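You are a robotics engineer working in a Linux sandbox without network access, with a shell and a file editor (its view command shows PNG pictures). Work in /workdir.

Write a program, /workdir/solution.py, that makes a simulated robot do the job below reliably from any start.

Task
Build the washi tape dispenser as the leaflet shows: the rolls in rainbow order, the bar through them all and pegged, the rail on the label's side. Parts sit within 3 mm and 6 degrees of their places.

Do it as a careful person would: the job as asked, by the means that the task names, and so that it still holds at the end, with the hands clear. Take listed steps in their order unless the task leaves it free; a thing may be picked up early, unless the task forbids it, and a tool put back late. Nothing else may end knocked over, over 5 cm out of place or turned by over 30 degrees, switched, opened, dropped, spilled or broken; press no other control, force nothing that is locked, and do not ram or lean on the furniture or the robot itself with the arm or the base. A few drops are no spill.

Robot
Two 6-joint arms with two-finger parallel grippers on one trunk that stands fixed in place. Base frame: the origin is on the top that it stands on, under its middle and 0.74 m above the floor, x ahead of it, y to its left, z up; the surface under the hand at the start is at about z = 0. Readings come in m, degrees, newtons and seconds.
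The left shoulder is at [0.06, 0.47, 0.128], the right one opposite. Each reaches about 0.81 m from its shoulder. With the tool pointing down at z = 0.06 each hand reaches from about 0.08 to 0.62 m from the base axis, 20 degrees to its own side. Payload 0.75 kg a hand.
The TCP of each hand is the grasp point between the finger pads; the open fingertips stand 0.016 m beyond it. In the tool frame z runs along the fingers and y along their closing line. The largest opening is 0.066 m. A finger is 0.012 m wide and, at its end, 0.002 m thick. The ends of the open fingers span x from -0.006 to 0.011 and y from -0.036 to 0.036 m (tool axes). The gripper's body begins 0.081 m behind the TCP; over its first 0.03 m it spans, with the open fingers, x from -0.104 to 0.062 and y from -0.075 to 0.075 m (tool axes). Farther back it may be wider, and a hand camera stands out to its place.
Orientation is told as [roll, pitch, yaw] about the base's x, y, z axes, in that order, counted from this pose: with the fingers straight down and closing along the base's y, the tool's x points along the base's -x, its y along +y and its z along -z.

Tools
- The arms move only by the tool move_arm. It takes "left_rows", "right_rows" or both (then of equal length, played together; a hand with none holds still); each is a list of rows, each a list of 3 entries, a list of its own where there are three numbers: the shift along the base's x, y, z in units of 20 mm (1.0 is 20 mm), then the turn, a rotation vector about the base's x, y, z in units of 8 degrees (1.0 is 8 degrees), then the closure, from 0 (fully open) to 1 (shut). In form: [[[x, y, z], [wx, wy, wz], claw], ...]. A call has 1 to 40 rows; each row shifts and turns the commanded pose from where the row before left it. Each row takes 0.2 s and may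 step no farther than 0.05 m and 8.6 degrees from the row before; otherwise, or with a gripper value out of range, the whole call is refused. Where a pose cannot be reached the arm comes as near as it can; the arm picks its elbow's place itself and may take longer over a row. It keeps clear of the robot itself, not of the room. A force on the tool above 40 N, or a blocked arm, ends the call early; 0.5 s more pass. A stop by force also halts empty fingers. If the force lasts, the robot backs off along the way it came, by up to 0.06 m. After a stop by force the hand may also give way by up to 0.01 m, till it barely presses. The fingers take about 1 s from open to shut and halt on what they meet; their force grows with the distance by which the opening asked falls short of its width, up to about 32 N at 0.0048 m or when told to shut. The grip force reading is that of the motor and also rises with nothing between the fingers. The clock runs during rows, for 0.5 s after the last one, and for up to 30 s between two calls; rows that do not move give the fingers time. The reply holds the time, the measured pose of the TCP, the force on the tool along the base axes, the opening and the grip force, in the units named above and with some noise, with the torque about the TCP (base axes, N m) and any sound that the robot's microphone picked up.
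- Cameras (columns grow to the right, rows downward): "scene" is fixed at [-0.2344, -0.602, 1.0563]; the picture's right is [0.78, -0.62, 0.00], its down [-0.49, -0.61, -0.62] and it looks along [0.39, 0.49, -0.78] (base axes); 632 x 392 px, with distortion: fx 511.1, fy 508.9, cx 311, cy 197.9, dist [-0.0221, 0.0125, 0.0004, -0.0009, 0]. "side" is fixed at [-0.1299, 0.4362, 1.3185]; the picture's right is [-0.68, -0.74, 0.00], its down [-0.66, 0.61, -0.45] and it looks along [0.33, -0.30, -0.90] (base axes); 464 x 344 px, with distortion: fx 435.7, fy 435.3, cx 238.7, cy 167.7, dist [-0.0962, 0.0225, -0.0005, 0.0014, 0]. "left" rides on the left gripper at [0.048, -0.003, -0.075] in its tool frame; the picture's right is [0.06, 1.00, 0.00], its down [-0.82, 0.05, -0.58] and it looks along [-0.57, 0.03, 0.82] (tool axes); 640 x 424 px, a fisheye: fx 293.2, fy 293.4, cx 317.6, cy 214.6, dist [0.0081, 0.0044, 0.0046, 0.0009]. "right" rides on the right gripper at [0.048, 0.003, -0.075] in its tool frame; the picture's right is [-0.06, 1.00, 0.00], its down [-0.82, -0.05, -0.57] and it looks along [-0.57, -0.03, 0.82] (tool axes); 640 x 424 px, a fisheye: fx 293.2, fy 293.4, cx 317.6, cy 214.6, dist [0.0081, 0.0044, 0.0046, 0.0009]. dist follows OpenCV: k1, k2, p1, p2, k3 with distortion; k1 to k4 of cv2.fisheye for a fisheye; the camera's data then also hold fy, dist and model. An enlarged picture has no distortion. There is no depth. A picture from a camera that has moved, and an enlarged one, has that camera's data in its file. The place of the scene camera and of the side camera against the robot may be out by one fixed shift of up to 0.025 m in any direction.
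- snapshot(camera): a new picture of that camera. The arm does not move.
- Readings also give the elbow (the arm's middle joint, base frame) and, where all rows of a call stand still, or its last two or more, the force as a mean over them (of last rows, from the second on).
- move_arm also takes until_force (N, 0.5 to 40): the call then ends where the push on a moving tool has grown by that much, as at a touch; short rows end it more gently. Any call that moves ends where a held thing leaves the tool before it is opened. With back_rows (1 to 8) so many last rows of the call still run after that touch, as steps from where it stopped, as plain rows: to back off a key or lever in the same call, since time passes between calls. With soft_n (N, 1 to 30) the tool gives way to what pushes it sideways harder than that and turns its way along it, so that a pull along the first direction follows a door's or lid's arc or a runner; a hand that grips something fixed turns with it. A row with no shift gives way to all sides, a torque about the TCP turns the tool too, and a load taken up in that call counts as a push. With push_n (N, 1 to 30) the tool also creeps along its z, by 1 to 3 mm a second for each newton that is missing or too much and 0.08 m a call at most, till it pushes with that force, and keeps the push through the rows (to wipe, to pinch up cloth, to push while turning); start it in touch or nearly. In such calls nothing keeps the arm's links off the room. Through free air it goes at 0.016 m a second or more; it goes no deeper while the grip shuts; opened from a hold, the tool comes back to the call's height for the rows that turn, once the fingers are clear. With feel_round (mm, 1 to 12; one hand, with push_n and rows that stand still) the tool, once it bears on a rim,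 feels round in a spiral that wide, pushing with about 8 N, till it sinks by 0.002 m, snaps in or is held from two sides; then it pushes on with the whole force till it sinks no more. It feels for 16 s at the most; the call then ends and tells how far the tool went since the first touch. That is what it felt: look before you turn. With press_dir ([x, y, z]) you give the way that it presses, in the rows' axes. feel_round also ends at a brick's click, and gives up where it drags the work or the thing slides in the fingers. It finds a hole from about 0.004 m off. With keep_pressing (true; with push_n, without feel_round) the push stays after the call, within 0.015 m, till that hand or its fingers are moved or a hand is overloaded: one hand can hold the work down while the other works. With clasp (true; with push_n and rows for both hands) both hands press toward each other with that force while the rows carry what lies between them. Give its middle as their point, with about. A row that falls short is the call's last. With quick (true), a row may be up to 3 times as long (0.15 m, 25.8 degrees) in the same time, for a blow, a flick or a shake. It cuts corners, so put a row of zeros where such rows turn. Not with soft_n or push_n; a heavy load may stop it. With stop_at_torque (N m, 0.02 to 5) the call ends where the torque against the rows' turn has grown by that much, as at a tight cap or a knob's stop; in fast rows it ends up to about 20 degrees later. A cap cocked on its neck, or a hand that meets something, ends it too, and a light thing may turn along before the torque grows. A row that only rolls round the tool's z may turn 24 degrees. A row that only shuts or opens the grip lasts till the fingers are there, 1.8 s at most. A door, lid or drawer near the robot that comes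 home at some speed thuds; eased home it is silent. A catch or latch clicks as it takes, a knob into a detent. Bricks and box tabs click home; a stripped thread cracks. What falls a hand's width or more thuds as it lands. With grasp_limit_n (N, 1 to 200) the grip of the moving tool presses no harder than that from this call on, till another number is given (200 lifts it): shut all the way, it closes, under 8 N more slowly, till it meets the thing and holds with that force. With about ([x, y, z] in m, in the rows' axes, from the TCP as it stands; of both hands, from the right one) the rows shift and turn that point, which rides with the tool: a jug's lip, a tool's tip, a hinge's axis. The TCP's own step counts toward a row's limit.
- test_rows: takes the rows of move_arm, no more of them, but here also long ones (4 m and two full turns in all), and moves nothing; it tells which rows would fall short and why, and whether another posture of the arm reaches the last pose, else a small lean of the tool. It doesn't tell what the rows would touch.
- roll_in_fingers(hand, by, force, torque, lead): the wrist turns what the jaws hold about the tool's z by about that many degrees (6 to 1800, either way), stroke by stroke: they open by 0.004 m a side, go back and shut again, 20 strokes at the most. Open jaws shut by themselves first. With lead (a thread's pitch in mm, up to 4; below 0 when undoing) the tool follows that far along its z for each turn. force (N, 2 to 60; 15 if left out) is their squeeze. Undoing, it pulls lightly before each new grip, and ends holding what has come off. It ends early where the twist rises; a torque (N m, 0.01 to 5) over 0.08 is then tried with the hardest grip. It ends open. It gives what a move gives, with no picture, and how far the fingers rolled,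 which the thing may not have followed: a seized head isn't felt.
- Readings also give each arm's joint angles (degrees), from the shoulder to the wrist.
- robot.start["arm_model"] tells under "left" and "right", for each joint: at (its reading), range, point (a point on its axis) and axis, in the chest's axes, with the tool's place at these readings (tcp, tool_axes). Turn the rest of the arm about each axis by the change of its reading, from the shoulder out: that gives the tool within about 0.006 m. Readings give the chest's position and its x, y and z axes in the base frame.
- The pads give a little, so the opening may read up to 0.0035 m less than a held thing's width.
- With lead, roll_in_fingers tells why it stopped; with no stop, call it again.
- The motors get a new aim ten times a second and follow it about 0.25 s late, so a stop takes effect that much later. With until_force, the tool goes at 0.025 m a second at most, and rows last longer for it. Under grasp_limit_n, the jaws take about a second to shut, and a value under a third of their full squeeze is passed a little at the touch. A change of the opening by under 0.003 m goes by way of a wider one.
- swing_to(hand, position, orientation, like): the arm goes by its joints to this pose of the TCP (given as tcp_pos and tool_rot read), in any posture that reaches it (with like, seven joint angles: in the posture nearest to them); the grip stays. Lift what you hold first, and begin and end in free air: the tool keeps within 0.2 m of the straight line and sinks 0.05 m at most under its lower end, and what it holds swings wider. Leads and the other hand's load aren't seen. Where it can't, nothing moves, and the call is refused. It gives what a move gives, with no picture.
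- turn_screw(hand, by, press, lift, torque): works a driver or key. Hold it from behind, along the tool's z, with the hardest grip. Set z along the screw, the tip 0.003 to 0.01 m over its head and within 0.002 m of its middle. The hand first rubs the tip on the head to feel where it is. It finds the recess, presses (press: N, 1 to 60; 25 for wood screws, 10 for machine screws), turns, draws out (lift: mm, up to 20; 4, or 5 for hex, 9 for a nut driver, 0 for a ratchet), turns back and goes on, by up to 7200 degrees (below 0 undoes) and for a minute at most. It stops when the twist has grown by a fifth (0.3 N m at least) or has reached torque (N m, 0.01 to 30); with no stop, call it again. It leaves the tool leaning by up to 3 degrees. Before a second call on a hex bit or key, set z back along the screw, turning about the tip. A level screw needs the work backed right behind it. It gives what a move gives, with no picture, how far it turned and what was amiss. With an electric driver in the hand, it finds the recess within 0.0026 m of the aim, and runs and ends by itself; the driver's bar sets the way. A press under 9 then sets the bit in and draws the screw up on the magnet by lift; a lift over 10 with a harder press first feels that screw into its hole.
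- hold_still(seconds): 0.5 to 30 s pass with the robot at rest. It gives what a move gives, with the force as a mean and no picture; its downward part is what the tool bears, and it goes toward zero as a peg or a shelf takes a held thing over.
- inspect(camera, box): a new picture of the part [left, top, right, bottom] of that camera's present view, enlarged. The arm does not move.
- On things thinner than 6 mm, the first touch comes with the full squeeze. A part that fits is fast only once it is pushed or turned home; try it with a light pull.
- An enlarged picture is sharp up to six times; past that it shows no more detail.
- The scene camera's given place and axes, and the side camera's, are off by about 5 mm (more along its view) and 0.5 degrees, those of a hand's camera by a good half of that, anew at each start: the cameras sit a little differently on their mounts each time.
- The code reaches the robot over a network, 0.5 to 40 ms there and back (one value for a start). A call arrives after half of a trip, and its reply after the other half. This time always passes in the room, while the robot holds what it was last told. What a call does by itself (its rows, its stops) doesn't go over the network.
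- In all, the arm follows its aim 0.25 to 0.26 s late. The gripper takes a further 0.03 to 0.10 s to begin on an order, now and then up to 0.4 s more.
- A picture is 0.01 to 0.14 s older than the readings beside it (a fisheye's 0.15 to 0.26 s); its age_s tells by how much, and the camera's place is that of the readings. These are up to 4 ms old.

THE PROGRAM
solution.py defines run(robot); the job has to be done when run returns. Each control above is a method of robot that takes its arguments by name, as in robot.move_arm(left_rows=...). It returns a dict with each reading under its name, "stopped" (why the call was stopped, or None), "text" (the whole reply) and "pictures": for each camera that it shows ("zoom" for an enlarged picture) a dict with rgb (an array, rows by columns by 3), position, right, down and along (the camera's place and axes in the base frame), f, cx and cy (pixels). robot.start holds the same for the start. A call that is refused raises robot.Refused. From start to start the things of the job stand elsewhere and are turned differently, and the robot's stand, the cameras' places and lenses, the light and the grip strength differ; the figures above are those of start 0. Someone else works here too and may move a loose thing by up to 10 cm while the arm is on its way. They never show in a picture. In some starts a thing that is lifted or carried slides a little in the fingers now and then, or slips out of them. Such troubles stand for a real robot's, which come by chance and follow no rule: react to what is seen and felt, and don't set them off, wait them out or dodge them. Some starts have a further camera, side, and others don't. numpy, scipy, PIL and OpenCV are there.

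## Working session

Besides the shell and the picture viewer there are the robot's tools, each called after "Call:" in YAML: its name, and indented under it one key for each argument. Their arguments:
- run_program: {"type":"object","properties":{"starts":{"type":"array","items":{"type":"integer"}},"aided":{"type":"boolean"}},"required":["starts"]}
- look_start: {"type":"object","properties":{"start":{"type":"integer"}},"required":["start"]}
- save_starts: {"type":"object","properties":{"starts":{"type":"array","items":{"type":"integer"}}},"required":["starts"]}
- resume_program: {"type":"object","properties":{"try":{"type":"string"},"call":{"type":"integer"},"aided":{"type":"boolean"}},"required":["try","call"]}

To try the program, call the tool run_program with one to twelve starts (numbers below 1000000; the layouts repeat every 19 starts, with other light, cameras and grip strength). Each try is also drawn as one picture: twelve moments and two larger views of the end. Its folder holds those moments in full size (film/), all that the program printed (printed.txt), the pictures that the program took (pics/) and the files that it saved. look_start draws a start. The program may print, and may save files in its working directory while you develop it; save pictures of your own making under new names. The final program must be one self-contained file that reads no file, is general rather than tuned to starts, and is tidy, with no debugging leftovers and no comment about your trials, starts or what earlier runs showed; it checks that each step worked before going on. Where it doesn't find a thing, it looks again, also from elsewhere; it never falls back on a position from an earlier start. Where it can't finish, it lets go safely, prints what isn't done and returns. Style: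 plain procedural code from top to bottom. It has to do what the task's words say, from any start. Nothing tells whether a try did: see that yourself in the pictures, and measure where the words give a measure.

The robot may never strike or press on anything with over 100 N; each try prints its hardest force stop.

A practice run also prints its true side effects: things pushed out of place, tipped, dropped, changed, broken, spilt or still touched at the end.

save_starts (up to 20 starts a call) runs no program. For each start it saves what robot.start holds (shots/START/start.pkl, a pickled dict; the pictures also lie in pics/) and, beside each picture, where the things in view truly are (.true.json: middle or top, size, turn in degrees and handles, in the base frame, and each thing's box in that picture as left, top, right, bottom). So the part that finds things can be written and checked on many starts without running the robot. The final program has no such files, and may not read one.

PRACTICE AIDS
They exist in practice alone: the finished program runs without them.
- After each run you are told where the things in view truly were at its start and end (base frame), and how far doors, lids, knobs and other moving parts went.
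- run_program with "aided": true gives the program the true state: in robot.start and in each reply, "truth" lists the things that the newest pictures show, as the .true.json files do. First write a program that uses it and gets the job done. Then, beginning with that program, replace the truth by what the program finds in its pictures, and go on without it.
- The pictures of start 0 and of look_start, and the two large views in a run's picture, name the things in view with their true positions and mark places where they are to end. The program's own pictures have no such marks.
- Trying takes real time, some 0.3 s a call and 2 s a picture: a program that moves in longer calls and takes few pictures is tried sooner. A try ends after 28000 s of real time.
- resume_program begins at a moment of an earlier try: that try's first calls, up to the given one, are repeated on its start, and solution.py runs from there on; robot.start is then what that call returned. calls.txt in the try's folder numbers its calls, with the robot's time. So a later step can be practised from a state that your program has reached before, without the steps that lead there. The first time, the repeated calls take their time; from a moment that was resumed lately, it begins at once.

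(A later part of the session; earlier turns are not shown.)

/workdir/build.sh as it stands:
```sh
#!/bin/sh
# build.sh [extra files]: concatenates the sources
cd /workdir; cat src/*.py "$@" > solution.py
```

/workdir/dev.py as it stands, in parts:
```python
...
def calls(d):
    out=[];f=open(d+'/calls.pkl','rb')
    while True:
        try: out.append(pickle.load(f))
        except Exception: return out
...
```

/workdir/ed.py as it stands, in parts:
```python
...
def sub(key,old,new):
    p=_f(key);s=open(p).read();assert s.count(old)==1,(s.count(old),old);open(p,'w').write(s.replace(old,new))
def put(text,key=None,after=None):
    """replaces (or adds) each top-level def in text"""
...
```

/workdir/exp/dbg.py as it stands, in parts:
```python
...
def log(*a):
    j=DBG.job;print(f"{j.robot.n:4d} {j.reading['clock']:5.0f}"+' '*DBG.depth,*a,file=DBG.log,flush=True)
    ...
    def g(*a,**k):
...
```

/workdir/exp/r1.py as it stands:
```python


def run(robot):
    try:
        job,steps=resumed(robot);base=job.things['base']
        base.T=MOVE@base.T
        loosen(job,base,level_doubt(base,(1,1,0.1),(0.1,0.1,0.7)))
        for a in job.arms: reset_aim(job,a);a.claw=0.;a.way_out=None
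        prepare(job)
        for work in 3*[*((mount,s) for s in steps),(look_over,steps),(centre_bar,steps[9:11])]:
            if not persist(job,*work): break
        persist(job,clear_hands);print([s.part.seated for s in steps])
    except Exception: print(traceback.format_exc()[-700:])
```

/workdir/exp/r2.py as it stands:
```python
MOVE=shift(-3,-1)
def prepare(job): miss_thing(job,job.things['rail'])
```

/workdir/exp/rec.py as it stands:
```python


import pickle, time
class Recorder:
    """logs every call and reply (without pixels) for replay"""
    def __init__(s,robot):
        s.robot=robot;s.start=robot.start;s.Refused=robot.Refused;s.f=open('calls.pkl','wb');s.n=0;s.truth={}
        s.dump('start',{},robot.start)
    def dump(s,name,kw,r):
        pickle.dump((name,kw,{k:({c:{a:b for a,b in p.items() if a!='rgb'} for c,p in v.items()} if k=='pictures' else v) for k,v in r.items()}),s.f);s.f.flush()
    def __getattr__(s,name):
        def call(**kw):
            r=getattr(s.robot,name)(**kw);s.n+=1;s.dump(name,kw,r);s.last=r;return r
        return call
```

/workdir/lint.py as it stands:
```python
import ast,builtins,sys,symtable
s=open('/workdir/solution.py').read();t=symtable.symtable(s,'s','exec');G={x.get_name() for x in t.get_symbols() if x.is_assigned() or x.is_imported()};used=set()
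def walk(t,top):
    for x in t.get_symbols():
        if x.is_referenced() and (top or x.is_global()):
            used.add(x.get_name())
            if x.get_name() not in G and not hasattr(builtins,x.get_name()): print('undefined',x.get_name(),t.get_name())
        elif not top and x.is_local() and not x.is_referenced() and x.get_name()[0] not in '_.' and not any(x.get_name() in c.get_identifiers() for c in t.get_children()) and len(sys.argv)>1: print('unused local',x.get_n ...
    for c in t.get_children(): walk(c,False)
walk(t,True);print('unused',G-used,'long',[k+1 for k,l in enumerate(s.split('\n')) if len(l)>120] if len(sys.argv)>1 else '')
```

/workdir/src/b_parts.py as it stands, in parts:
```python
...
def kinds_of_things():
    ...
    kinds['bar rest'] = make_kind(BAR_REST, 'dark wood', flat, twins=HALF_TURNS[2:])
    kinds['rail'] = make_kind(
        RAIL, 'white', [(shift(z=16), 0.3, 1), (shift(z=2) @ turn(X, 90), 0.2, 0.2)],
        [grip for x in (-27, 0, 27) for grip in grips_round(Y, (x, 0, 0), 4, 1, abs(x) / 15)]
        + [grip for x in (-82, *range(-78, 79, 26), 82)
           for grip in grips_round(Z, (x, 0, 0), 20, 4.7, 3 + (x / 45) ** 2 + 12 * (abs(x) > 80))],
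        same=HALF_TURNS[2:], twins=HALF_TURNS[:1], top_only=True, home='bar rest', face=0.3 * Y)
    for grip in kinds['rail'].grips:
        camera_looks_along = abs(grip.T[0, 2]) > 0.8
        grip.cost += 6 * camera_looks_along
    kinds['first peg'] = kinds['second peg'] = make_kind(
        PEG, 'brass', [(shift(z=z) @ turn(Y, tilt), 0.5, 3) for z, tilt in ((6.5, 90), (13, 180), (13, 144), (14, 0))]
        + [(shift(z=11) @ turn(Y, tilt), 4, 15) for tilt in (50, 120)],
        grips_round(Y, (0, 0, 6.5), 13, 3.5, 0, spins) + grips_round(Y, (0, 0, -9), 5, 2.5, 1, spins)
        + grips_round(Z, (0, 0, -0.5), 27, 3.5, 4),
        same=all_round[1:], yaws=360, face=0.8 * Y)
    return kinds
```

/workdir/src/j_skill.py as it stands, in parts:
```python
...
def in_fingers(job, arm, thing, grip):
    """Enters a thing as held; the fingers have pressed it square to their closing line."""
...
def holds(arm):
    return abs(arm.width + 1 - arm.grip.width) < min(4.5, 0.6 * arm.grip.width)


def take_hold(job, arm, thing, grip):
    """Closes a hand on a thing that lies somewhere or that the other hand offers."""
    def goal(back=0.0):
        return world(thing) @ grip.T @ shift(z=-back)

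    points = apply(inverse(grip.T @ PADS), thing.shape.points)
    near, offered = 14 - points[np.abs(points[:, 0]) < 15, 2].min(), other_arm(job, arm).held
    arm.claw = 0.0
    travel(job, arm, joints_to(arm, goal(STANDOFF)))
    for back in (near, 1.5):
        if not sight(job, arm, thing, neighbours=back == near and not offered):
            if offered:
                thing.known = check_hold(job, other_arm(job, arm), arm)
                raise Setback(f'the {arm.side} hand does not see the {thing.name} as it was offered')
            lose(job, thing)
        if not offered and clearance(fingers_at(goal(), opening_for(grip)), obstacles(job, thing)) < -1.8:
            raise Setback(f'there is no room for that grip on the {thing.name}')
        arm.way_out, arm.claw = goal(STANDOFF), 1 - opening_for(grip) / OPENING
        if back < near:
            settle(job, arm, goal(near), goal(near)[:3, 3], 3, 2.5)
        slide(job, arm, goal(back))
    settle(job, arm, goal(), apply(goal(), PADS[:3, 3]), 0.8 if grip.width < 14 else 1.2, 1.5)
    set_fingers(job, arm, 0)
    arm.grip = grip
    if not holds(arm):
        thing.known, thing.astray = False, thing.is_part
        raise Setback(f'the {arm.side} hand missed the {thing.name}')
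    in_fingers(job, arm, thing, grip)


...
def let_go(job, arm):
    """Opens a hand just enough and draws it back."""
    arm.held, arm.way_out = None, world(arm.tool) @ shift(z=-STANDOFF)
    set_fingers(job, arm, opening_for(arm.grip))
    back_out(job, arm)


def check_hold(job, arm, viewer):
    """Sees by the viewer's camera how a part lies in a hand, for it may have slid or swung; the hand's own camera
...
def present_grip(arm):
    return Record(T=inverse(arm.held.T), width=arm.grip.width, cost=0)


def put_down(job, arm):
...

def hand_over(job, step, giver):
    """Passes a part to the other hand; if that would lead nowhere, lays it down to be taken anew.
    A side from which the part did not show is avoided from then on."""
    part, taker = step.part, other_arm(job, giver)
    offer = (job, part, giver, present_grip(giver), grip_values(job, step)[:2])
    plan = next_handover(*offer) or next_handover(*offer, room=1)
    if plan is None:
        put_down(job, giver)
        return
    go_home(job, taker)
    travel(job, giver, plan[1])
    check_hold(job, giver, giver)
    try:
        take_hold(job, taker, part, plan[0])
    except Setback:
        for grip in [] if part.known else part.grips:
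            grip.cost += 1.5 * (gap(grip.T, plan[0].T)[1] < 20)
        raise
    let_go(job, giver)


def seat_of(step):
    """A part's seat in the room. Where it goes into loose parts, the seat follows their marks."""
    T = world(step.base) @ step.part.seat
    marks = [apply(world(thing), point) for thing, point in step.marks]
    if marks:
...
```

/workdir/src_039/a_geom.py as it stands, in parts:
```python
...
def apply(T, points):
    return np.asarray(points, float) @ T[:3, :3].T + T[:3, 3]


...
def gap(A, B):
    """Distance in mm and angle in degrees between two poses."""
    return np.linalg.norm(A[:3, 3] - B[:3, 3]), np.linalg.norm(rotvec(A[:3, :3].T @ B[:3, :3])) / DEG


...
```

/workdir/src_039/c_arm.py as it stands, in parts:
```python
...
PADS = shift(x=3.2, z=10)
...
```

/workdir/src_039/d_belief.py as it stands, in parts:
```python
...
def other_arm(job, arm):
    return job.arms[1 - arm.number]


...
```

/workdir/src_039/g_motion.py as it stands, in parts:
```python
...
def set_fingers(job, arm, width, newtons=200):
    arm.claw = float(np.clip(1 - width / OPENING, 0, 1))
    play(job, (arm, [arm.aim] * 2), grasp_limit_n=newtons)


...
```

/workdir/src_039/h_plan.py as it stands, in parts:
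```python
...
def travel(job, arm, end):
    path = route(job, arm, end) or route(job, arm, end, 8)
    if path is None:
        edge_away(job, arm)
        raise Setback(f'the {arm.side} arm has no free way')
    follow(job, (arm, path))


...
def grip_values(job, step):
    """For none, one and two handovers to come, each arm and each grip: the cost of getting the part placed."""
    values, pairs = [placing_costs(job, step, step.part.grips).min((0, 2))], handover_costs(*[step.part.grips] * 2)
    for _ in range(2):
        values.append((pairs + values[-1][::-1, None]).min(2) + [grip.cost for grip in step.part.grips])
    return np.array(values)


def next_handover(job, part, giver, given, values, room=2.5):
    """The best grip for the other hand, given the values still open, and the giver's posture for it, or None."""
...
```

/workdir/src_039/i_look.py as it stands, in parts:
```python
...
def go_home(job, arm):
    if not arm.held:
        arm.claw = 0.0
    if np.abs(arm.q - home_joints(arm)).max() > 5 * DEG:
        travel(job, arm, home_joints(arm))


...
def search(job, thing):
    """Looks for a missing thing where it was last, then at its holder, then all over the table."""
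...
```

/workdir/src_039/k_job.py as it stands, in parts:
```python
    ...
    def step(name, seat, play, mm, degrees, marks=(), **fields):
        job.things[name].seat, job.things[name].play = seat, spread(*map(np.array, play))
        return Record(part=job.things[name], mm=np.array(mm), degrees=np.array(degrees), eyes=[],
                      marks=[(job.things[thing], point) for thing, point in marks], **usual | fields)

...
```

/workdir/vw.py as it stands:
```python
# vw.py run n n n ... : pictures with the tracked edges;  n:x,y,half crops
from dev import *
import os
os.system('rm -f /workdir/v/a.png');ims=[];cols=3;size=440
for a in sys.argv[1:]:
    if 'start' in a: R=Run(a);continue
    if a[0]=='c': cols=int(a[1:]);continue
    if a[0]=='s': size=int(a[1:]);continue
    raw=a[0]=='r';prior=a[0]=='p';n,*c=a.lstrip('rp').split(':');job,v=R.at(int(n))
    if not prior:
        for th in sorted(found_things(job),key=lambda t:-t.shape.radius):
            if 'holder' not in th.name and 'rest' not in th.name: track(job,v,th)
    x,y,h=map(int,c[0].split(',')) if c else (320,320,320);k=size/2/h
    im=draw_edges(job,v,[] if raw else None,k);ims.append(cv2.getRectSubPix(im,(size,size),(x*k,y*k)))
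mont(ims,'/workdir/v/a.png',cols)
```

```bash
cd /workdir && cat > t_g.py <<'E'
from dev import *
import re,collections
k=kinds_of_things();cnt=collections.Counter()
for f in sorted(glob.glob('runs/0[23]*/log.txt')):
    for l in open(f):
        m=re.search(r'take_hold (\w+) (bar|rail) pad\[(.*?)\] z\[(.*?)\] y\[(.*?)\]',l)
        if m:
            p,z,y=[np.array(m.group(i).split(),float) for i in (3,4,5)]
            ok=[g for g in k[m.group(2)].grips if np.abs(apply(g.T,PADS[:3,3])-p).max()<.3 and np.abs(g.T[:3,2]-z).max()<.06 and np.abs(g.T[:3,1]-y).max()<.06]
            cnt[m.group(2),bool(ok),round(abs(p[0])),abs(z[0]),round(ok[0].cost,1) if ok else f[5:8]]+=1
for c in sorted(cnt.items(),key=str): print(c)
E
./py t_g.py; ./build.sh exp/rec.py exp/dbg.py exp/res.py exp/r1.py exp/r2.py
```

```text
(('bar', True, 1, np.float64(0.3), np.float64(0.0)), 3)
(('bar', True, 83, np.float64(0.3), np.float64(0.0)), 32)
(('bar', True, 83, np.float64(0.3), np.float64(4.0)), 5)
(('bar', True, 83, np.float64(0.5), np.float64(0.0)), 21)
(('bar', True, 83, np.float64(0.7), np.float64(0.0)), 3)
(('rail', False, 52, np.float64(0.0), '039'), 1)
(('rail', True, 0, np.float64(0.0), np.float64(0.0)), 40)
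(('rail', True, 0, np.float64(0.3), np.float64(0.0)), 3)
(('rail', True, 1, np.float64(1.0), np.float64(6.0)), 8)
```

Call:
resume_program:
  try: "036_start218"
  call: 887
  aided: true

```text
start 218: the program ran to its end; ended at 1426 s after 174 calls; force stops 0; side effects: none; picture: runs/040_start218/film.png
truly, at the start (base frame, m): dispenser base middle [0.433, -0.29, 0.015], turned -106.0 degrees; dotted tape roll middle [0.246, 0.065, 0.029], turned 179.0 degrees; dotted tape roll middle [0.249, 0.215, 0.029], turned 179.0 degrees; dotted tape roll middle [0.244, -0.035, 0.029], turned 179.0 degrees; dotted tape roll middle [0.247, 0.115, 0.029], turned 179.0 degrees; dotted tape roll middle [0.245, 0.015, 0.029], turned 179.0 degrees; dotted tape roll middle [0.248, 0.165, 0.029], turned 179.0 degrees; end cheek middle [0.356, 0.177, 0.035], turned -95.0 degrees; lock peg middle [0.113, 0.003, 0.006], turned 98.0 degrees; end cheek middle [0.351, 0.122, 0.035], turned -95.0 degrees; lock peg middle [0.318, -0.237, 0.006], turned -156.0 degrees; spindle bar middle [0.172, -0.261, 0.018], turned -115.0 degrees; notched rail middle [0.218, -0.283, 0.016], turned -115.0 degrees; parts holder middle [0.35, 0.102, 0.011], turned -95.0 degrees; roll holder middle [0.245, 0.09, 0.007], turned -91.0 degrees; bar rest middle [0.195, -0.272, 0.007], turned -115.0 degrees
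truly, at the end (base frame, m): dispenser base middle [0.433, -0.289, 0.015], turned -105.0 degrees; dotted tape roll middle [0.447, -0.243, 0.033], turned 166.0 degrees; dotted tape roll middle [0.441, -0.261, 0.033], turned 165.0 degrees; dotted tape roll middle [0.436, -0.28, 0.033], turned -15.0 degrees; dotted tape roll middle [0.431, -0.298, 0.033], turned 165.0 degrees; dotted tape roll middle [0.426, -0.317, 0.033], turned 166.0 degrees; dotted tape roll middle [0.419, -0.335, 0.033], turned -15.0 degrees; end cheek middle [0.415, -0.353, 0.037], turned -105.0 degrees; lock peg middle [0.413, -0.367, 0.041], turned 84.0 degrees; end cheek middle [0.45, -0.225, 0.037], turned -105.0 degrees; lock peg middle [0.453, -0.214, 0.041], turned -4.0 degrees; spindle bar middle [0.432, -0.29, 0.038], turned -105.0 degrees; notched rail middle [0.411, -0.284, 0.063], turned 75.0 degrees; bar rest middle [0.195, -0.272, 0.007], turned -116.0 degrees; parts holder middle [0.35, 0.103, 0.011], turned -95.0 degrees; roll holder middle [0.247, 0.089, 0.007], turned -91.0 degrees
the left hand does not see the rail as it was offered
the left hand does not see the rail as it was offered
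stopped in row 2 (right hand): the held thing left the tool
the right hand does not see the rail as it was offered
[True, True, True, True, True, True, True, True, True, True, True, True]
```

```bash
cd /workdir && sed -n 17,75p runs/040_start218/log.txt | cut -c1-170
```

```text
  22  1189   slide -> [-0.5  0.  -0.8 -0.1  0.  -0.2] 
  23  1190  take_hold -> width 19.0 
  24  1192  slide -> [-0.1  1.5  0.3 -0.  -0.   0.3] 
  26  1193   see rail r26:s0.81 c0.91 L151 d4.2/1.0
  26  1193  check_hold -> w19.0 off[ 3.4 -0.5  1.2  0.  -0.5  0.8] 
  26  1193  grip_values -> [ inf  0.4  6.7  inf  inf 10.7] 
  29  1198   see rail r29:s0.80 c0.84 L154 d0.8/0.9
  29  1198  check_hold -> w19.0 off[ 3.3 -0.5  1.3  0.1 -1.4  0.9] 
  29  1198  take_hold left rail pad[27.7  0.  -0.7] z[-0.7  0.   0.7] y[0. 1. 0.] q[-70.2  23.2  91.1 -46.7  32.  -49.3]
  32  1203   see rail l32:-
  34  1204    see rail l34:s0.27 c0.43 L164 d1.5/0.6
  34  1204    see rail l34:s0.00 c0.00 L306 d2.1/0.3
  34  1204    see rail l34:s0.01 c0.00 L290 d1.1/0.1
  34  1204    see rail l34:s0.01 c0.00 L271 d0.1/0.1
  34  1204    see rail l34:s0.02 c0.01 L269 d2.9/0.4
  34  1204    see rail l34:s0.01 c0.01 L249 d0.9/0.1
  34  1204    see rail l34:s0.03 c0.01 L200 d2.8/0.4
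  34  1204    see rail l34:s0.27 c0.43 L164 d1.5/0.6
  34  1204    see rail l34:-
  34  1204    see rail l34:-
  34  1204    see rail l34:-
  34  1204    see rail l34:-
  34  1204    see rail l34:-
  34  1204    see rail l34:-
  34  1204   check_hold -> w19.0 off[ 3.3 -0.5  1.3  0.1 -1.4  0.9] 
  34  1204   SETBACK the left hand does not see the rail as it was offered
  39  1213 mount rail
  41  1214   see rail r41:s0.81 c0.87 L151 d0.5/0.4
  41  1214  check_hold -> w19.0 off[ 3.2 -0.6  1.6  0.1 -1.2  0.5] 
  41  1214  grip_values -> [ inf  0.4  6.7  inf  inf 10.7] 
  44  1219   see rail r44:s0.78 c0.88 L160 d0.9/1.1
  44  1219  check_hold -> w19.0 off[ 2.9 -0.6  1.5  0.1 -2.3  0.3] 
  44  1219  take_hold left rail pad[27.7  0.  -0.7] z[-0.7  0.   0.7] y[-0. -1. -0.] q[-69.9  22.9  91.7 -49.6  32.7 134.2]
  47  1226   see rail l47:-
  49  1227    see rail l49:-
  49  1227   check_hold -> w19.0 off[ 2.9 -0.6  1.5  0.1 -2.3  0.3] 
  49  1227   SETBACK the left hand does not see the rail as it was offered
  54  1238 mount rail
  56  1239   see rail r56:s0.82 c0.85 L155 d0.6/0.3
  56  1239  check_hold -> w19.0 off[ 3.  -0.6  1.3  0.1 -2.   0.4] 
  56  1239  grip_values -> [ inf  0.4  6.7  inf  inf 10.7] 
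  59  1246   see rail r59:s0.82 c0.88 L152 d0.4/0.1
  59  1246  check_hold -> w19.0 off[ 3.  -0.6  1.1  0.2 -2.   0.3] 
  59  1246  take_hold left rail pad[0.7 0.  0.7] z[-0.7  0.  -0.7] y[0. 1. 0.] q[-40.5  15.9 105.2 -61.1  33.9 -28.1]
  62  1249   see rail l62:s0.94 c0.99 L231 d4.0/0.4
  63  1251   slide -> [ 1.2  1.1 -0.2 -0.2  0.3  0.6] 
  65  1252   see rail l65:s0.92 c0.92 L244 d0.9/0.8
  66  1253   slide -> [-0.6  1.5 -2.   0.   0.5  0.3] 
  67  1254   settle -> [-0.2  0.6  0.3 -0.3  0.2  1. ] 
  68  1256   SETBACK stopped in row 2 (right hand): the held thing left the tool
  70  1259 slide -> [ 2.3 -0.9  5.6 -0.7 -0.6  0.3] 
  75  1269 mount rail
  75  1269  search rail
  81  1279   see roll holder l78:s0.90 c0.94 L654 d0.4/0.4 r81:s0.92 c0.94 L1112 d2.8/0.5
  81  1279   see parts holder l78:s0.87 c0.78 L649 d1.7/0.2 r81:s0.86 c0.79 L697 d4.1/0.8
  81  1279   see base l78:s0.84 c0.73 L157 d1.5/0.3 r81:-
  81  1279   see bar rest l78:- r81:-
  81  1279   find -> rail [412.3  14.6  18.7] z[ 0.4  0.9 -0.1] 
  84  1283  see rail r84:s0.94 c0.98 L347 d3.0/0.1
```

```bash
cd /workdir && sed -n 76,150p runs/040_start218/log.txt | grep -v "see \(base\|.* roll\|.*cheek\|.*peg\|bar\)" | cut -c1-150; ./py vw.py 040_start218 32 47 62 65 c4 s330
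```

```text
  87  1293  see rail r87:s0.94 c0.98 L293 d0.8/0.6
  87  1293  grip_values -> [ inf  0.4  6.7  inf  inf 10.7] 
  87  1293  first_grip ->  
  88  1297  take_hold left rail pad[2.4 4.1 0. ] z[-0.5 -0.9  0. ] y[-0.  0. -1.] q[-54.5  48.   64.8   5.8  47.7 142.6]
  91  1305   see rail l91:s0.94 c0.97 L317 d1.7/0.4
  91  1305   see roll holder l91:s0.92 c0.93 L665 d1.9/0.5
  91  1305   see parts holder l91:s0.86 c0.52 L334 d2.4/0.9
  92  1307   slide -> [-2.2  0.7  0.3  0.3 -0.1  0.1] 
  94  1308   see rail l94:s0.94 c0.98 L250 d0.4/0.2
  95  1309   slide -> [-1.4  1.  -0.1  0.1  0.2  0.2] 
  98  1312   settle -> [ 0.8 -0.3  0.3 -0.4 -0.7 -0. ] 
  99  1313  take_hold -> width 19.0 
 100  1315  slide -> [-0.2  0.2 -5.   0.   0.2  0.2] 
 102  1316   see rail l102:s0.93 c0.97 L172 d0.2/0.1
 102  1316  check_hold -> w19.0 off[-1.8  0.   0.1 -0.  -1.   0.1] 
 102  1316  grip_values -> [ inf  0.4  6.7  inf  inf 10.7] 
 105  1325   see rail l105:s0.93 c0.95 L175 d0.5/1.0
 105  1325  check_hold -> w19.0 off[-1.8 -0.   0.2 -0.  -2.   0.2] 
 105  1325  take_hold right rail pad[-27.   0.   1.] z[ 0.  0. -1.] y[ 0. -1.  0.] q[ 41.5  29.8  94.9  56.   74.5 144.9]
 108  1331   see rail r108:-
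 110  1332    see rail r110:-
 110  1332   check_hold -> w19.0 off[-1.8 -0.   0.2 -0.  -2.   0.2] 
 110  1332   SETBACK the right hand does not see the rail as it was offered
 115  1344 mount rail
 117  1345   see rail l117:s0.91 c0.98 L171 d0.2/0.4
 117  1345  check_hold -> w19.0 off[-1.8  0.   0.1 -0.  -1.6  0.2] 
 117  1345  grip_values -> [ inf  0.4  6.7  inf  inf 10.8] 
 120  1350   see rail l120:-
 120  1350  check_hold -> w19.0 off[-1.8  0.   0.1 -0.  -1.6  0.2] 
 120  1350  take_hold right rail pad[-27.   0.   1.] z[ 0.  0. -1.] y[0. 1. 0.] q[ 44.3  20.1 100.8  47.2  42.4 -26.4]
 123  1354   see rail r123:s0.92 c0.94 L254 d0.9/1.4
 124  1356   slide -> [ 0.4 -0.9 -0.4  0.1 -0.1 -0. ] 
 126  1356   see rail r126:s0.91 c0.91 L214 d0.1/0.2
 127  1358   slide -> [ 1.3  0.8  0.5  0.1 -0.1 -0.4] 
 128  1359   settle -> [ 0.1 -0.5  0.2 -0.4 -0.4 -0.2] 
 129  1360  take_hold -> width 2.7 
 131  1363  slide -> [-0.4 -0.8 -2.   0.3 -0.1 -0.1] 
 133  1364   see rail r133:s0.84 c0.88 L160 d0.3/0.9
 133  1364  check_hold -> w2.7 off[-0.   0.2  0.3  0.  -0.6  0.1] 
 133  1364  fit_in right pad[-27.   -0.2   1.3] z[-0.  0. -1.] y[-0.  1.  0.] q[ 31.7  28.2  86.4  -4.   66.1 136.2]
 136  1378   post_watcher -> [-150.4 -153.8  114.3] 
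 139  1380    see rail r138:s0.88 c0.84 L190 d2.1/3.9
 139  1380    see rail l139:s0.85 c0.94 L191 d1.4/2.8
 139  1380   watch -> [-0.8 -0.3 59.1  0.4  1.1 -0.8] 
 140  1381   slide -> [-0.4 -0.3 -1.6 -0.1  0.4 -0.2] 
 140  1381   pass_gate 11
 141  1383    slide -> [-0.6 -1.1 -0.8 -0.1  0.1 -0.1] 
 144  1384     see rail r143:s0.88 c0.86 L213 d0.3/0.2
 144  1384     see rail l144:s0.87 c0.95 L192 d1.7/0.4
 144  1384    watch -> [ 1.2 -0.2 15.2  0.1 -0.4 -0.1] 
 146  1386    settle -> [ 0.5  0.1 -0.1 -0.2 -0.1  0.1] 
 149  1387     see rail r148:s0.90 c0.87 L205 d0.3/0.1
 149  1387     see rail l149:s0.86 c0.95 L191 d1.1/0.1
 149  1387    watch -> [-0.4  0.1 15.6  0.2 -0.   0.1] 
 150  1389     slide -> [-0.1  0.6  2.4  0.3 -0.3  0.3] 
 153  1390      see rail r152:s0.92 c0.91 L209 d0.5/0.6
 153  1390      see rail l153:s0.89 c0.91 L194 d0.9/0.1
 153  1390     watch -> [-0.5 -0.   4.5  0.2 -0.2  0.2] 
 153  1390    gives_way -> True 2 4.8 [0. 0. 0.] 
 154  1391     slide -> [ 0.5  1.7  7.2  0.5 -0.3  0.3] 
 154  1391     tap 4.7
 156  1395     tap -> -0.4 
 159  1396      see rail r158:s0.91 c0.91 L210 d0.5/0.8
 159  1396      see rail l159:s0.89 c0.92 L196 d0.7/0.4
 159  1396     watch -> [ 0.5 -0.6 -0.3  0.4 -0.3 -0.2] 
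 159  1396    gives_way -> True -3 0.1 [0. 0. 0.] 
 161  1399   slide -> [-1.1 -0.  -2.  -0.1 -0.  -0. ] 
 164  1400    see rail r163:s0.93 c0.98 L280 d0.1/0.0
 164  1400    see rail l164:s0.94 c0.99 L254 d0.1/0.0
```

View /workdir/v/a.png

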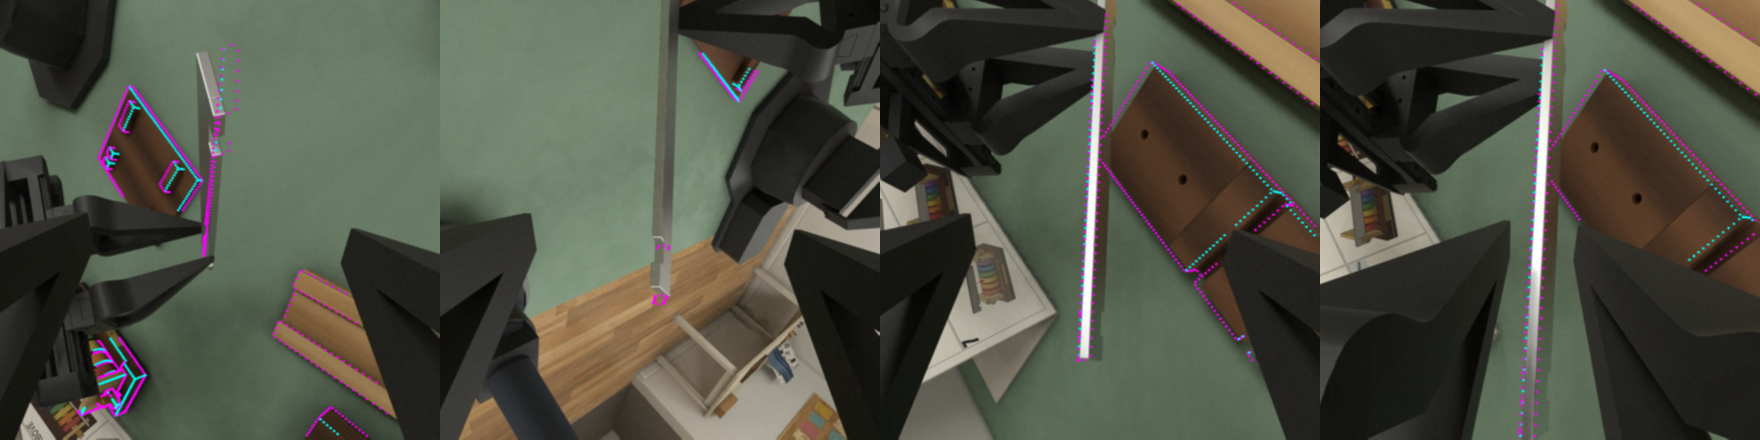

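```bash
cd /workdir && cat src/g_motion.py; grep -h "left the tool" runs/0[23]*/printed.txt | sort | uniq -c | sort -rn | head -20; sed -n 66,72p runs/040_start218/calls.txt | cut -c1-250; ./py - <<'E'
from dev import *
C=calls('runs/040_start218')
for i in range(67,71):
    n,kw,r=C[i];print(i,n,{k:(len(v),v[-1]) if isinstance(v,list) else v for k,v in kw.items()},r['left_gripper_width'],r['right_gripper_width'],r['stopped'],[t['centre'] for t in r.get('truth',[]) if 'rail' in t['name']])
E
```

```text
# ---------------------------------------------------------------- moving the arms

FRICTION = np.array([0.15, 0.68, 0.42, 0.14, 0.2, 0.17]) * DEG


class Setback(Exception):
    """A step went wrong; the part in question is taken up anew."""


def take_reading(job, reading):
    job.reading = reading
    for arm in job.arms:
        set_joints(job, arm, joints_for(arm, read_pose(reading, arm.side)))
        arm.width = 1000 * reading[arm.side + '_gripper_width']


def reset_aim(job, arm):
    """Rows only shift an arm's command; this sets it outright, to where the arm is."""
    T = command_for(arm, arm.q)
    R = (T @ turn(Y, 180))[:3, :3]
    angles = np.array([np.arctan2(R[2, 1], R[2, 2]), -np.arcsin(R[2, 0]), np.arctan2(R[1, 0], R[0, 0])]) / DEG
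    take_reading(job, job.robot.swing_to(hand=arm.side, position=(T[:3, 3] / 1000).tolist(),
                                         orientation=angles.tolist(), like=job.reading[arm.side + '_joint angles']))
    arm.aim = T


def rows_to(arm, aims):
    """The rows that take an arm's command through these poses."""
    rows = []
    for aim in aims:
        move, spin = aim[:3, 3] - arm.aim[:3, 3], rotvec(aim[:3, :3] @ arm.aim[:3, :3].T) / DEG
        count = int(max(np.linalg.norm(move) / 49, np.linalg.norm(spin) / 8.5)) + 1
        rows += [[(move / 20 / count).tolist(), (spin / 8 / count).tolist(), arm.claw]] * count
        arm.aim = aim
    return rows


def play(job, *moves, **options):
    """Plays each (arm, aims) together; it is a setback if the robot stops or can't reach."""
    rows = [rows_to(arm, aims) for arm, aims in moves]
    count = max(map(len, rows))
    rows = {arm.side + '_rows': own + rows_to(arm, [arm.aim] * (count - len(own)))
            for (arm, _), own in zip(moves, rows)}
    for first in range(0, count, 40):
        batch = {key: own[first:first + 40] for key, own in rows.items()}
        take_reading(job, job.robot.move_arm(**batch, **options))
        stopped = job.reading['stopped']
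        if stopped or 'out of reach' in job.reading['text']:
            for arm, _ in moves:
                arm.aim = read_pose(job.reading, arm.side) if stopped else command_for(arm, arm.q)
            raise Setback(stopped.split(';')[0] if stopped else 'a pose was out of reach')


def leads_for(arm, signs):
    """How far each joint's command must run ahead for it to turn one way or the other against its friction."""
    return FRICTION * signs + (arm.drag[0] * (1 - signs) + arm.drag[1] * (1 + signs)) / 2


def learn_drag(arm, signs, wanted):
    """Corrects the leads of the joints that were turned by how far they ended from their aim."""
    arm.drag = np.clip(arm.drag + 0.35 * np.array([signs < -0.9, signs > 0.9]) * (wanted - arm.q), -DEG, DEG)


def joints_to(arm, T):
    """The joint readings at which the tool truly has the pose T."""
    return joints_for(arm, T @ inverse(arm.tool.T)) - arm.offset


def follow(job, *moves, free=True):
    """Moves each (arm, joint path), leading every joint by its friction, which is learnt in free air."""
    signs = [np.clip(np.diff([arm.q, *path], axis=0) / (0.03 * DEG), -1, 1) for arm, path in moves]
    aims = [[command_for(arm, q, lead) for q, lead in zip(path, leads_for(arm, own))]
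            for (arm, path), own in zip(moves, signs)]
    play(job, *((arm, own + own[-1:]) for (arm, _), own in zip(moves, aims)))
    for (arm, path), own in zip(moves, signs):
        if np.abs(path[-1] - arm.q).max() > 8 * DEG and gap(forward(arm, arm.q)[0], arm.aim)[0] > 25:
            reset_aim(job, arm)
            raise Setback(f'the {arm.side} arm fell short of its aim')
        if free:
            learn_drag(arm, own[-1], path[-1])


def joint_line(arm, start, end, mm=40, degrees=7.5):
    """Joint angles on the straight way between two postures, in steps of the tool no larger than given."""
    poses = [forward(arm, q)[0] for q in np.linspace(start, end, 7)]
    steps = np.array([gap(A, B) for A, B in zip(poses, poses[1:])]) / (mm, degrees)
    return list(np.linspace(start, end, int(6 * steps.max()) + 2)[1:])


def slide(job, arm, goal, mm=12, free=True):
    """Moves the tool straight to a pose, by so many mm a row."""
    start = world(arm.tool)
    step = step_of(inverse(start) @ goal)
    count = int(max(np.linalg.norm(step[:3]) / mm, np.linalg.norm(step[3:]) / (5 * DEG))) + 1
    follow(job, (arm, [joints_to(arm, start @ nudge(step * (k + 1) / count)) for k in range(count)]), free=free)


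def settle(job, arm, goal, point, mm, degrees):
    """Brings the tool to a pose within these errors at a point of the room, about the room's axes.
    Joints stick and jump, so each try moves as few of them as will do. Says whether any try was needed."""
    lever, extra = apply(inverse(goal), point), np.zeros((2, 6))
    allowed = np.r_[np.ones(3) * mm, np.ones(3) * degrees * DEG]
    uses = np.array(list(itertools.product((0, 1), repeat=6)))
    for attempt in range(10):
        T = world(arm.tool)
        error = np.r_[point - apply(T, lever), rotvec(goal[:3, :3] @ T[:3, :3].T)] / allowed
        if np.abs(error).max() < 1 + 0.1 * attempt:
            return attempt > 0
        J = adjoint(shift(*-apply(T, lever)) @ T) @ forward(arm, arm.q + arm.offset)[1] / allowed[:, None]
        steps = np.linalg.pinv(J * uses[:, None], 1e-6) @ error * uses
        step = steps[np.argmin(np.sum((error - steps @ J.T) ** 2, 1) + uses @ [0.25, 0.5, 0.6, 0.25, 0.3, 0.15]
                               + np.sum((steps / (3 * DEG)) ** 2, 1))]
        wanted, signs, ways = arm.q + step, np.sign(step), np.array([step < 0, step > 0])
        slack = leads_for(arm, 0 * signs) - (0, 0.25 * DEG, 0, 0, 0, 0)
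        lead = leads_for(arm, signs) + np.sum(ways * extra, 0)
        play(job, (arm, [command_for(arm, arm.q, slack), command_for(arm, wanted, lead)]))
        learn_drag(arm, signs, wanted)
        extra = np.clip(extra + 0.45 * ways * (wanted - arm.q), -0.5 * DEG, 0.5 * DEG)
    return True


def set_fingers(job, arm, width, newtons=200):
    arm.claw = float(np.clip(1 - width / OPENING, 0, 1))
    play(job, (arm, [arm.aim] * 2), grasp_limit_n=newtons)


def tool_looking(arm, eye, target, ahead):
    """The tool pose whose camera looks from eye at target, clear of the fingers, which lie toward ahead."""
    sight = unit(np.subtract(target, eye))
    right = unit(np.cross(ahead, sight))
    return pose(np.c_[right, np.cross(sight, right), sight], eye) @ turn(X, -25) @ inverse(arm.camera.T)


def home_joints(arm):
    return joints_for(arm, shift(260, arm.shoulder[1], 230) @ turn(Y, 180))
      1 stopped in row 7 (right hand): the held thing left the tool
      1 stopped in row 7 (left hand): the held thing left the tool
      1 stopped in row 3 (right hand): the held thing left the tool
66 112.2 s move_arm
67 113.1 s move_arm
68 114.1 s move_arm
69 115.2 s move_arm
70 116.3 s move_arm
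71 118.2 s move_arm
72 119.2 s hold_still
67 move_arm {'left_rows': (2, [[-0.0019035389991813646, -0.18324006728610698, -0.042995415081074385], [-0.01998167298646011, -0.045717464645726326, 0.0664997635615301], 0.7424242424242424])} 0.0171 0.019 None [[0.334, 0.089, 0.127]]
68 move_arm {'left_rows': (2, [[0.0, 0.0, 0.0], [0.0, 0.0, 0.0], 1.0]), 'grasp_limit_n': 200} 0.003 0.0 stopped in row 2 (right hand): the held thing left the tool; the commanded pose is now the measured one [[0.335, 0.087, 0.129]]
69 move_arm {'left_rows': (2, [[0.0, 0.0, 0.0], [0.0, 0.0, 0.0], 0.7272727272727273]), 'grasp_limit_n': 200} 0.0179 0.0 None [[0.409, 0.01, 0.017]]
70 move_arm {'left_rows': (7, [[0.0, 0.0, 0.0], [0.0, 0.0, 0.0], 0.7272727272727273])} 0.0179 0.0 None [[0.409, 0.01, 0.017]]
```

```bash
cd /workdir && cat > e1.py <<'E'
from ed import *
sub('b',"""        camera_looks_along = abs(grip.T[0, 2]) > 0.8
        grip.cost += 6 * camera_looks_along
""","""        camera_misses_top = abs(grip.T[0, 2]) > 0.8 or grip.T[2, 2] > 0.3
        grip.cost += 6 * camera_misses_top
""")
sub('j',"""    set_fingers(job, arm, 0)
    arm.grip = grip
""","""    arm.grip = grip
    set_fingers(job, arm, 0)
""")
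put('''
def hand_over(job, step, giver):
    """Passes a part to the other hand; if that would lead nowhere, lays it down to be taken anew.
    A part that is wrested from the giver is kept. A side from which it did not show is avoided from then on."""
    part, taker = step.part, other_arm(job, giver)
    offer = (job, part, giver, present_grip(giver), grip_values(job, step)[:2])
    plan = next_handover(*offer) or next_handover(*offer, room=1)
    if plan is None:
        put_down(job, giver)
        return
    taken, posture = plan
    go_home(job, taker)
    travel(job, giver, posture)
    check_hold(job, giver, giver)
    try:
        take_hold(job, taker, part, taken)
    except Setback:
        if taker.claw == 1 and holds(taker) and not holds(giver):
            in_fingers(job, taker, part, taken)
            giver.held = None
        for grip in [] if part.known else part.grips:
            grip.cost += 1.5 * (gap(grip.T, taken.T)[1] < 20)
        raise
    let_go(job, giver)
''')
E
python3 e1.py; ./py t_218.py; ./build.sh exp/rec.py exp/dbg.py exp/res.py exp/r1.py exp/r2.py
```

```text
[[-0.71  0.   -0.71 10.04]
 [ 0.    1.    0.    0.  ]
 [ 0.71  0.   -0.71  5.52]
 [ 0.    0.    0.    1.  ]] 4 0.0
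[[  0.71   0.     0.71 -37.04]
 [  0.    -1.     0.    -0.  ]
 [  0.71   0.    -0.71   5.52]
 [  0.     0.     0.     1.  ]] 4 1.8
```

Call:
resume_program:
  try: "036_start218"
  call: 887
  aided: true

```text
start 218: the program ran to its end; ended at 1370 s after 143 calls; force stops 0; side effects: none; picture: runs/041_start218/film.png
truly, at the start (base frame, m): dispenser base middle [0.433, -0.29, 0.015], turned -106.0 degrees; dotted tape roll middle [0.246, 0.065, 0.029], turned 179.0 degrees; dotted tape roll middle [0.249, 0.215, 0.029], turned 179.0 degrees; dotted tape roll middle [0.244, -0.035, 0.029], turned 179.0 degrees; dotted tape roll middle [0.247, 0.115, 0.029], turned 179.0 degrees; dotted tape roll middle [0.245, 0.015, 0.029], turned 179.0 degrees; dotted tape roll middle [0.248, 0.165, 0.029], turned 179.0 degrees; end cheek middle [0.356, 0.177, 0.035], turned -95.0 degrees; lock peg middle [0.113, 0.003, 0.006], turned 98.0 degrees; end cheek middle [0.351, 0.122, 0.035], turned -95.0 degrees; lock peg middle [0.318, -0.237, 0.006], turned -156.0 degrees; spindle bar middle [0.172, -0.261, 0.018], turned -115.0 degrees; notched rail middle [0.218, -0.283, 0.016], turned -115.0 degrees; parts holder middle [0.35, 0.102, 0.011], turned -95.0 degrees; roll holder middle [0.245, 0.09, 0.007], turned -91.0 degrees; bar rest middle [0.195, -0.272, 0.007], turned -115.0 degrees
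truly, at the end (base frame, m): dispenser base middle [0.433, -0.289, 0.015], turned -105.0 degrees; dotted tape roll middle [0.447, -0.243, 0.033], turned 166.0 degrees; dotted tape roll middle [0.441, -0.261, 0.033], turned 165.0 degrees; dotted tape roll middle [0.436, -0.28, 0.033], turned -15.0 degrees; dotted tape roll middle [0.431, -0.298, 0.033], turned 165.0 degrees; dotted tape roll middle [0.426, -0.317, 0.033], turned 166.0 degrees; dotted tape roll middle [0.419, -0.335, 0.033], turned -15.0 degrees; end cheek middle [0.416, -0.353, 0.037], turned -105.0 degrees; lock peg middle [0.413, -0.367, 0.041], turned 84.0 degrees; end cheek middle [0.451, -0.226, 0.037], turned -105.0 degrees; lock peg middle [0.454, -0.214, 0.041], turned -4.0 degrees; spindle bar middle [0.433, -0.291, 0.038], turned -105.0 degrees; notched rail middle [0.412, -0.284, 0.063], turned 75.0 degrees; bar rest middle [0.195, -0.272, 0.007], turned -116.0 degrees; parts holder middle [0.35, 0.103, 0.011], turned -95.0 degrees; roll holder middle [0.247, 0.089, 0.007], turned -91.0 degrees
stopped in row 9 (right hand): the held thing left the tool
[True, True, True, True, True, True, True, True, True, True, True, True]
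```

```bash
cd /workdir && sed -n 18,110p runs/041_start218/log.txt | grep -v "see \(base\|.* roll\|.*cheek\|.*peg\|bar\|.*holder\)" | grep -v slide | cut -c1-150 | head -60
```

```text
  23  1190  take_hold -> width 19.0 
  26  1193   see rail r26:s0.92 c0.95 L158 d0.7/0.3
  26  1193  check_hold -> w19.0 off[ 0.1 -0.7  0.4 -0.  -0.4  0.1] 
  26  1193  grip_values -> [ inf  0.4  7.9  inf  inf 11.9] 
  27  1196  SETBACK stopped in row 9 (right hand): the held thing left the tool
  31  1201 mount rail
  31  1201  search rail
  37  1211   find -> rail [ 218.6 -182.8    9.3] z[ 0.5 -0.9  0.1] 
  40  1224  see rail r40:s0.94 c0.97 L338 d1.0/1.6
  44  1236  see rail r44:s0.94 c0.99 L356 d0.5/0.7
  44  1236  grip_values -> [ inf  0.4  7.9  inf  inf 11.9] 
  44  1236  first_grip ->  
  45  1242  take_hold right rail pad[-26.   -4.7   0. ] z[0. 1. 0.] y[0. 0. 1.] q[  61.6   26.9  100.7   -6.5   61.9 -147.3]
  48  1251   see rail r48:s0.93 c0.99 L342 d0.3/0.1
  51  1254   see rail r51:s0.94 c0.98 L256 d0.4/0.0
  53  1256   settle -> [ 0.   0.5  0.7 -0.3  0.   0.2] 
  54  1257  take_hold -> width 19.0 
  57  1260   see rail r57:s0.94 c0.98 L193 d0.8/0.6
  57  1260  check_hold -> w19.0 off[-0.4  0.   0.3 -0.   0.9  0. ] 
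  57  1260  grip_values -> [ inf  0.4  7.9  inf  inf 11.9] 
  60  1266   see rail r60:-
  60  1266  check_hold -> w19.0 off[-0.4  0.   0.3 -0.   0.9  0. ] 
  60  1266  take_hold left rail pad[27.7  0.   0.7] z[-0.7  0.  -0.7] y[0. 1. 0.] q[-53.9  36.5  72.6 -37.1  39.  -72.9]
  63  1271   see rail l63:s0.93 c0.99 L180 d0.9/2.5
  66  1273   see rail l66:s0.94 c0.99 L178 d0.4/0.2
  71  1278   settle -> [ 0.6  0.5 -1.   0.1  0.1  0.4] 
  72  1280  take_hold -> width 3.0 
  76  1284   see rail l76:s0.89 c0.77 L171 d2.1/5.0
  76  1284  check_hold -> w3.0 off[ 0.6 -0.2 -0.1 -0.   5.2 -0.4] 
  76  1284  grip_values -> [ inf  0.4  7.9  inf  inf 11.9] 
  80  1291   see rail l80:s0.86 c0.47 L173 d0.9/1.8
  80  1291  check_hold -> w3.0 off[ 0.7 -0.1 -0.2 -0.   7.  -0.3] 
  80  1291  take_hold right rail pad[-0.7  0.   0.7] z[ 0.7  0.  -0.7] y[ 0. -1.  0.] q[ 50.8  27.9  87.8  38.   40.1 113.1]
  83  1296   see rail r83:s0.89 c0.84 L233 d1.8/3.0
  86  1298   see rail r86:s0.89 c0.87 L222 d1.8/3.1
  89  1301   settle -> [-0.5  2.2  0.9 -2.8  0.1  0.4] 
  95  1307   settle -> [-1.1  0.2  0.   0.   0.6  0.8] 
  96  1308  take_hold -> width 3.0 
 100  1312   see rail r100:s0.85 c0.61 L170 d0.3/4.2
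 100  1312  check_hold -> w3.0 off[ 0.2 -0.2 -0.3 -0.   3.8  1.3] 
 100  1312  fit_in right pad[0.6 0.2 0.3] z[-0.7 -0.  -0.8] y[-0.  1.  0.] q[ 11.   18.6 113.1  53.1  45.6  73.5]
 103  1324   post_watcher -> [-184.2  -18.9  159.2] 
 106  1326    see rail r105:s0.87 c0.61 L199 d0.3/2.8
 106  1326    see rail l106:s0.88 c0.70 L113 d2.0/4.0
 106  1326   watch -> [-1.4  0.9 57.8  0.2 -1.  -0.3] 
 107  1327   pass_gate 11
 111  1330     see rail r110:s0.83 c0.72 L258 d0.2/1.0
 111  1330     see rail l111:s0.89 c0.71 L143 d0.4/1.4
 111  1330    watch -> [ 0.6  1.5 15.  -0.2 -0.6  0.1] 
 115  1334    settle -> [-0.  -0.1 -0.1  0.2  0.9 -0. ] 
 118  1334     see rail r117:s0.83 c0.73 L252 d0.1/1.4
 118  1334     see rail l118:s0.87 c0.73 L141 d0.4/1.2
 118  1334    watch -> [-0.   0.2 15.8 -1.1  0.1 -0. ] 
 119  1336    settle -> [-0.1 -0.1 -0.3  0.3  1.  -0. ] 
 123  1338      see rail r122:s0.79 c0.65 L253 d0.4/3.5
 123  1338      see rail l123:s0.84 c0.71 L146 d0.4/2.2
 123  1338     watch -> [-0.   0.4  3.6 -0.   1.7  0.2] 
 123  1338    gives_way -> True 2 6.0 [0. 0. 0.] 
 124  1340     tap 4.5
 125  1341     tap -> -0.5 
```

```bash
cd /workdir && ./build.sh && ./py lint.py a | tail -3; wc -l solution.py; awk 'length>120' solution.py | wc -l; rm -rf src_039; cp -r src src_042
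```

```text
unused local y base_shift
unused local yaw base_shift
unused {'run', 'FINGERTIP'} long []
2200 solution.py
0
```

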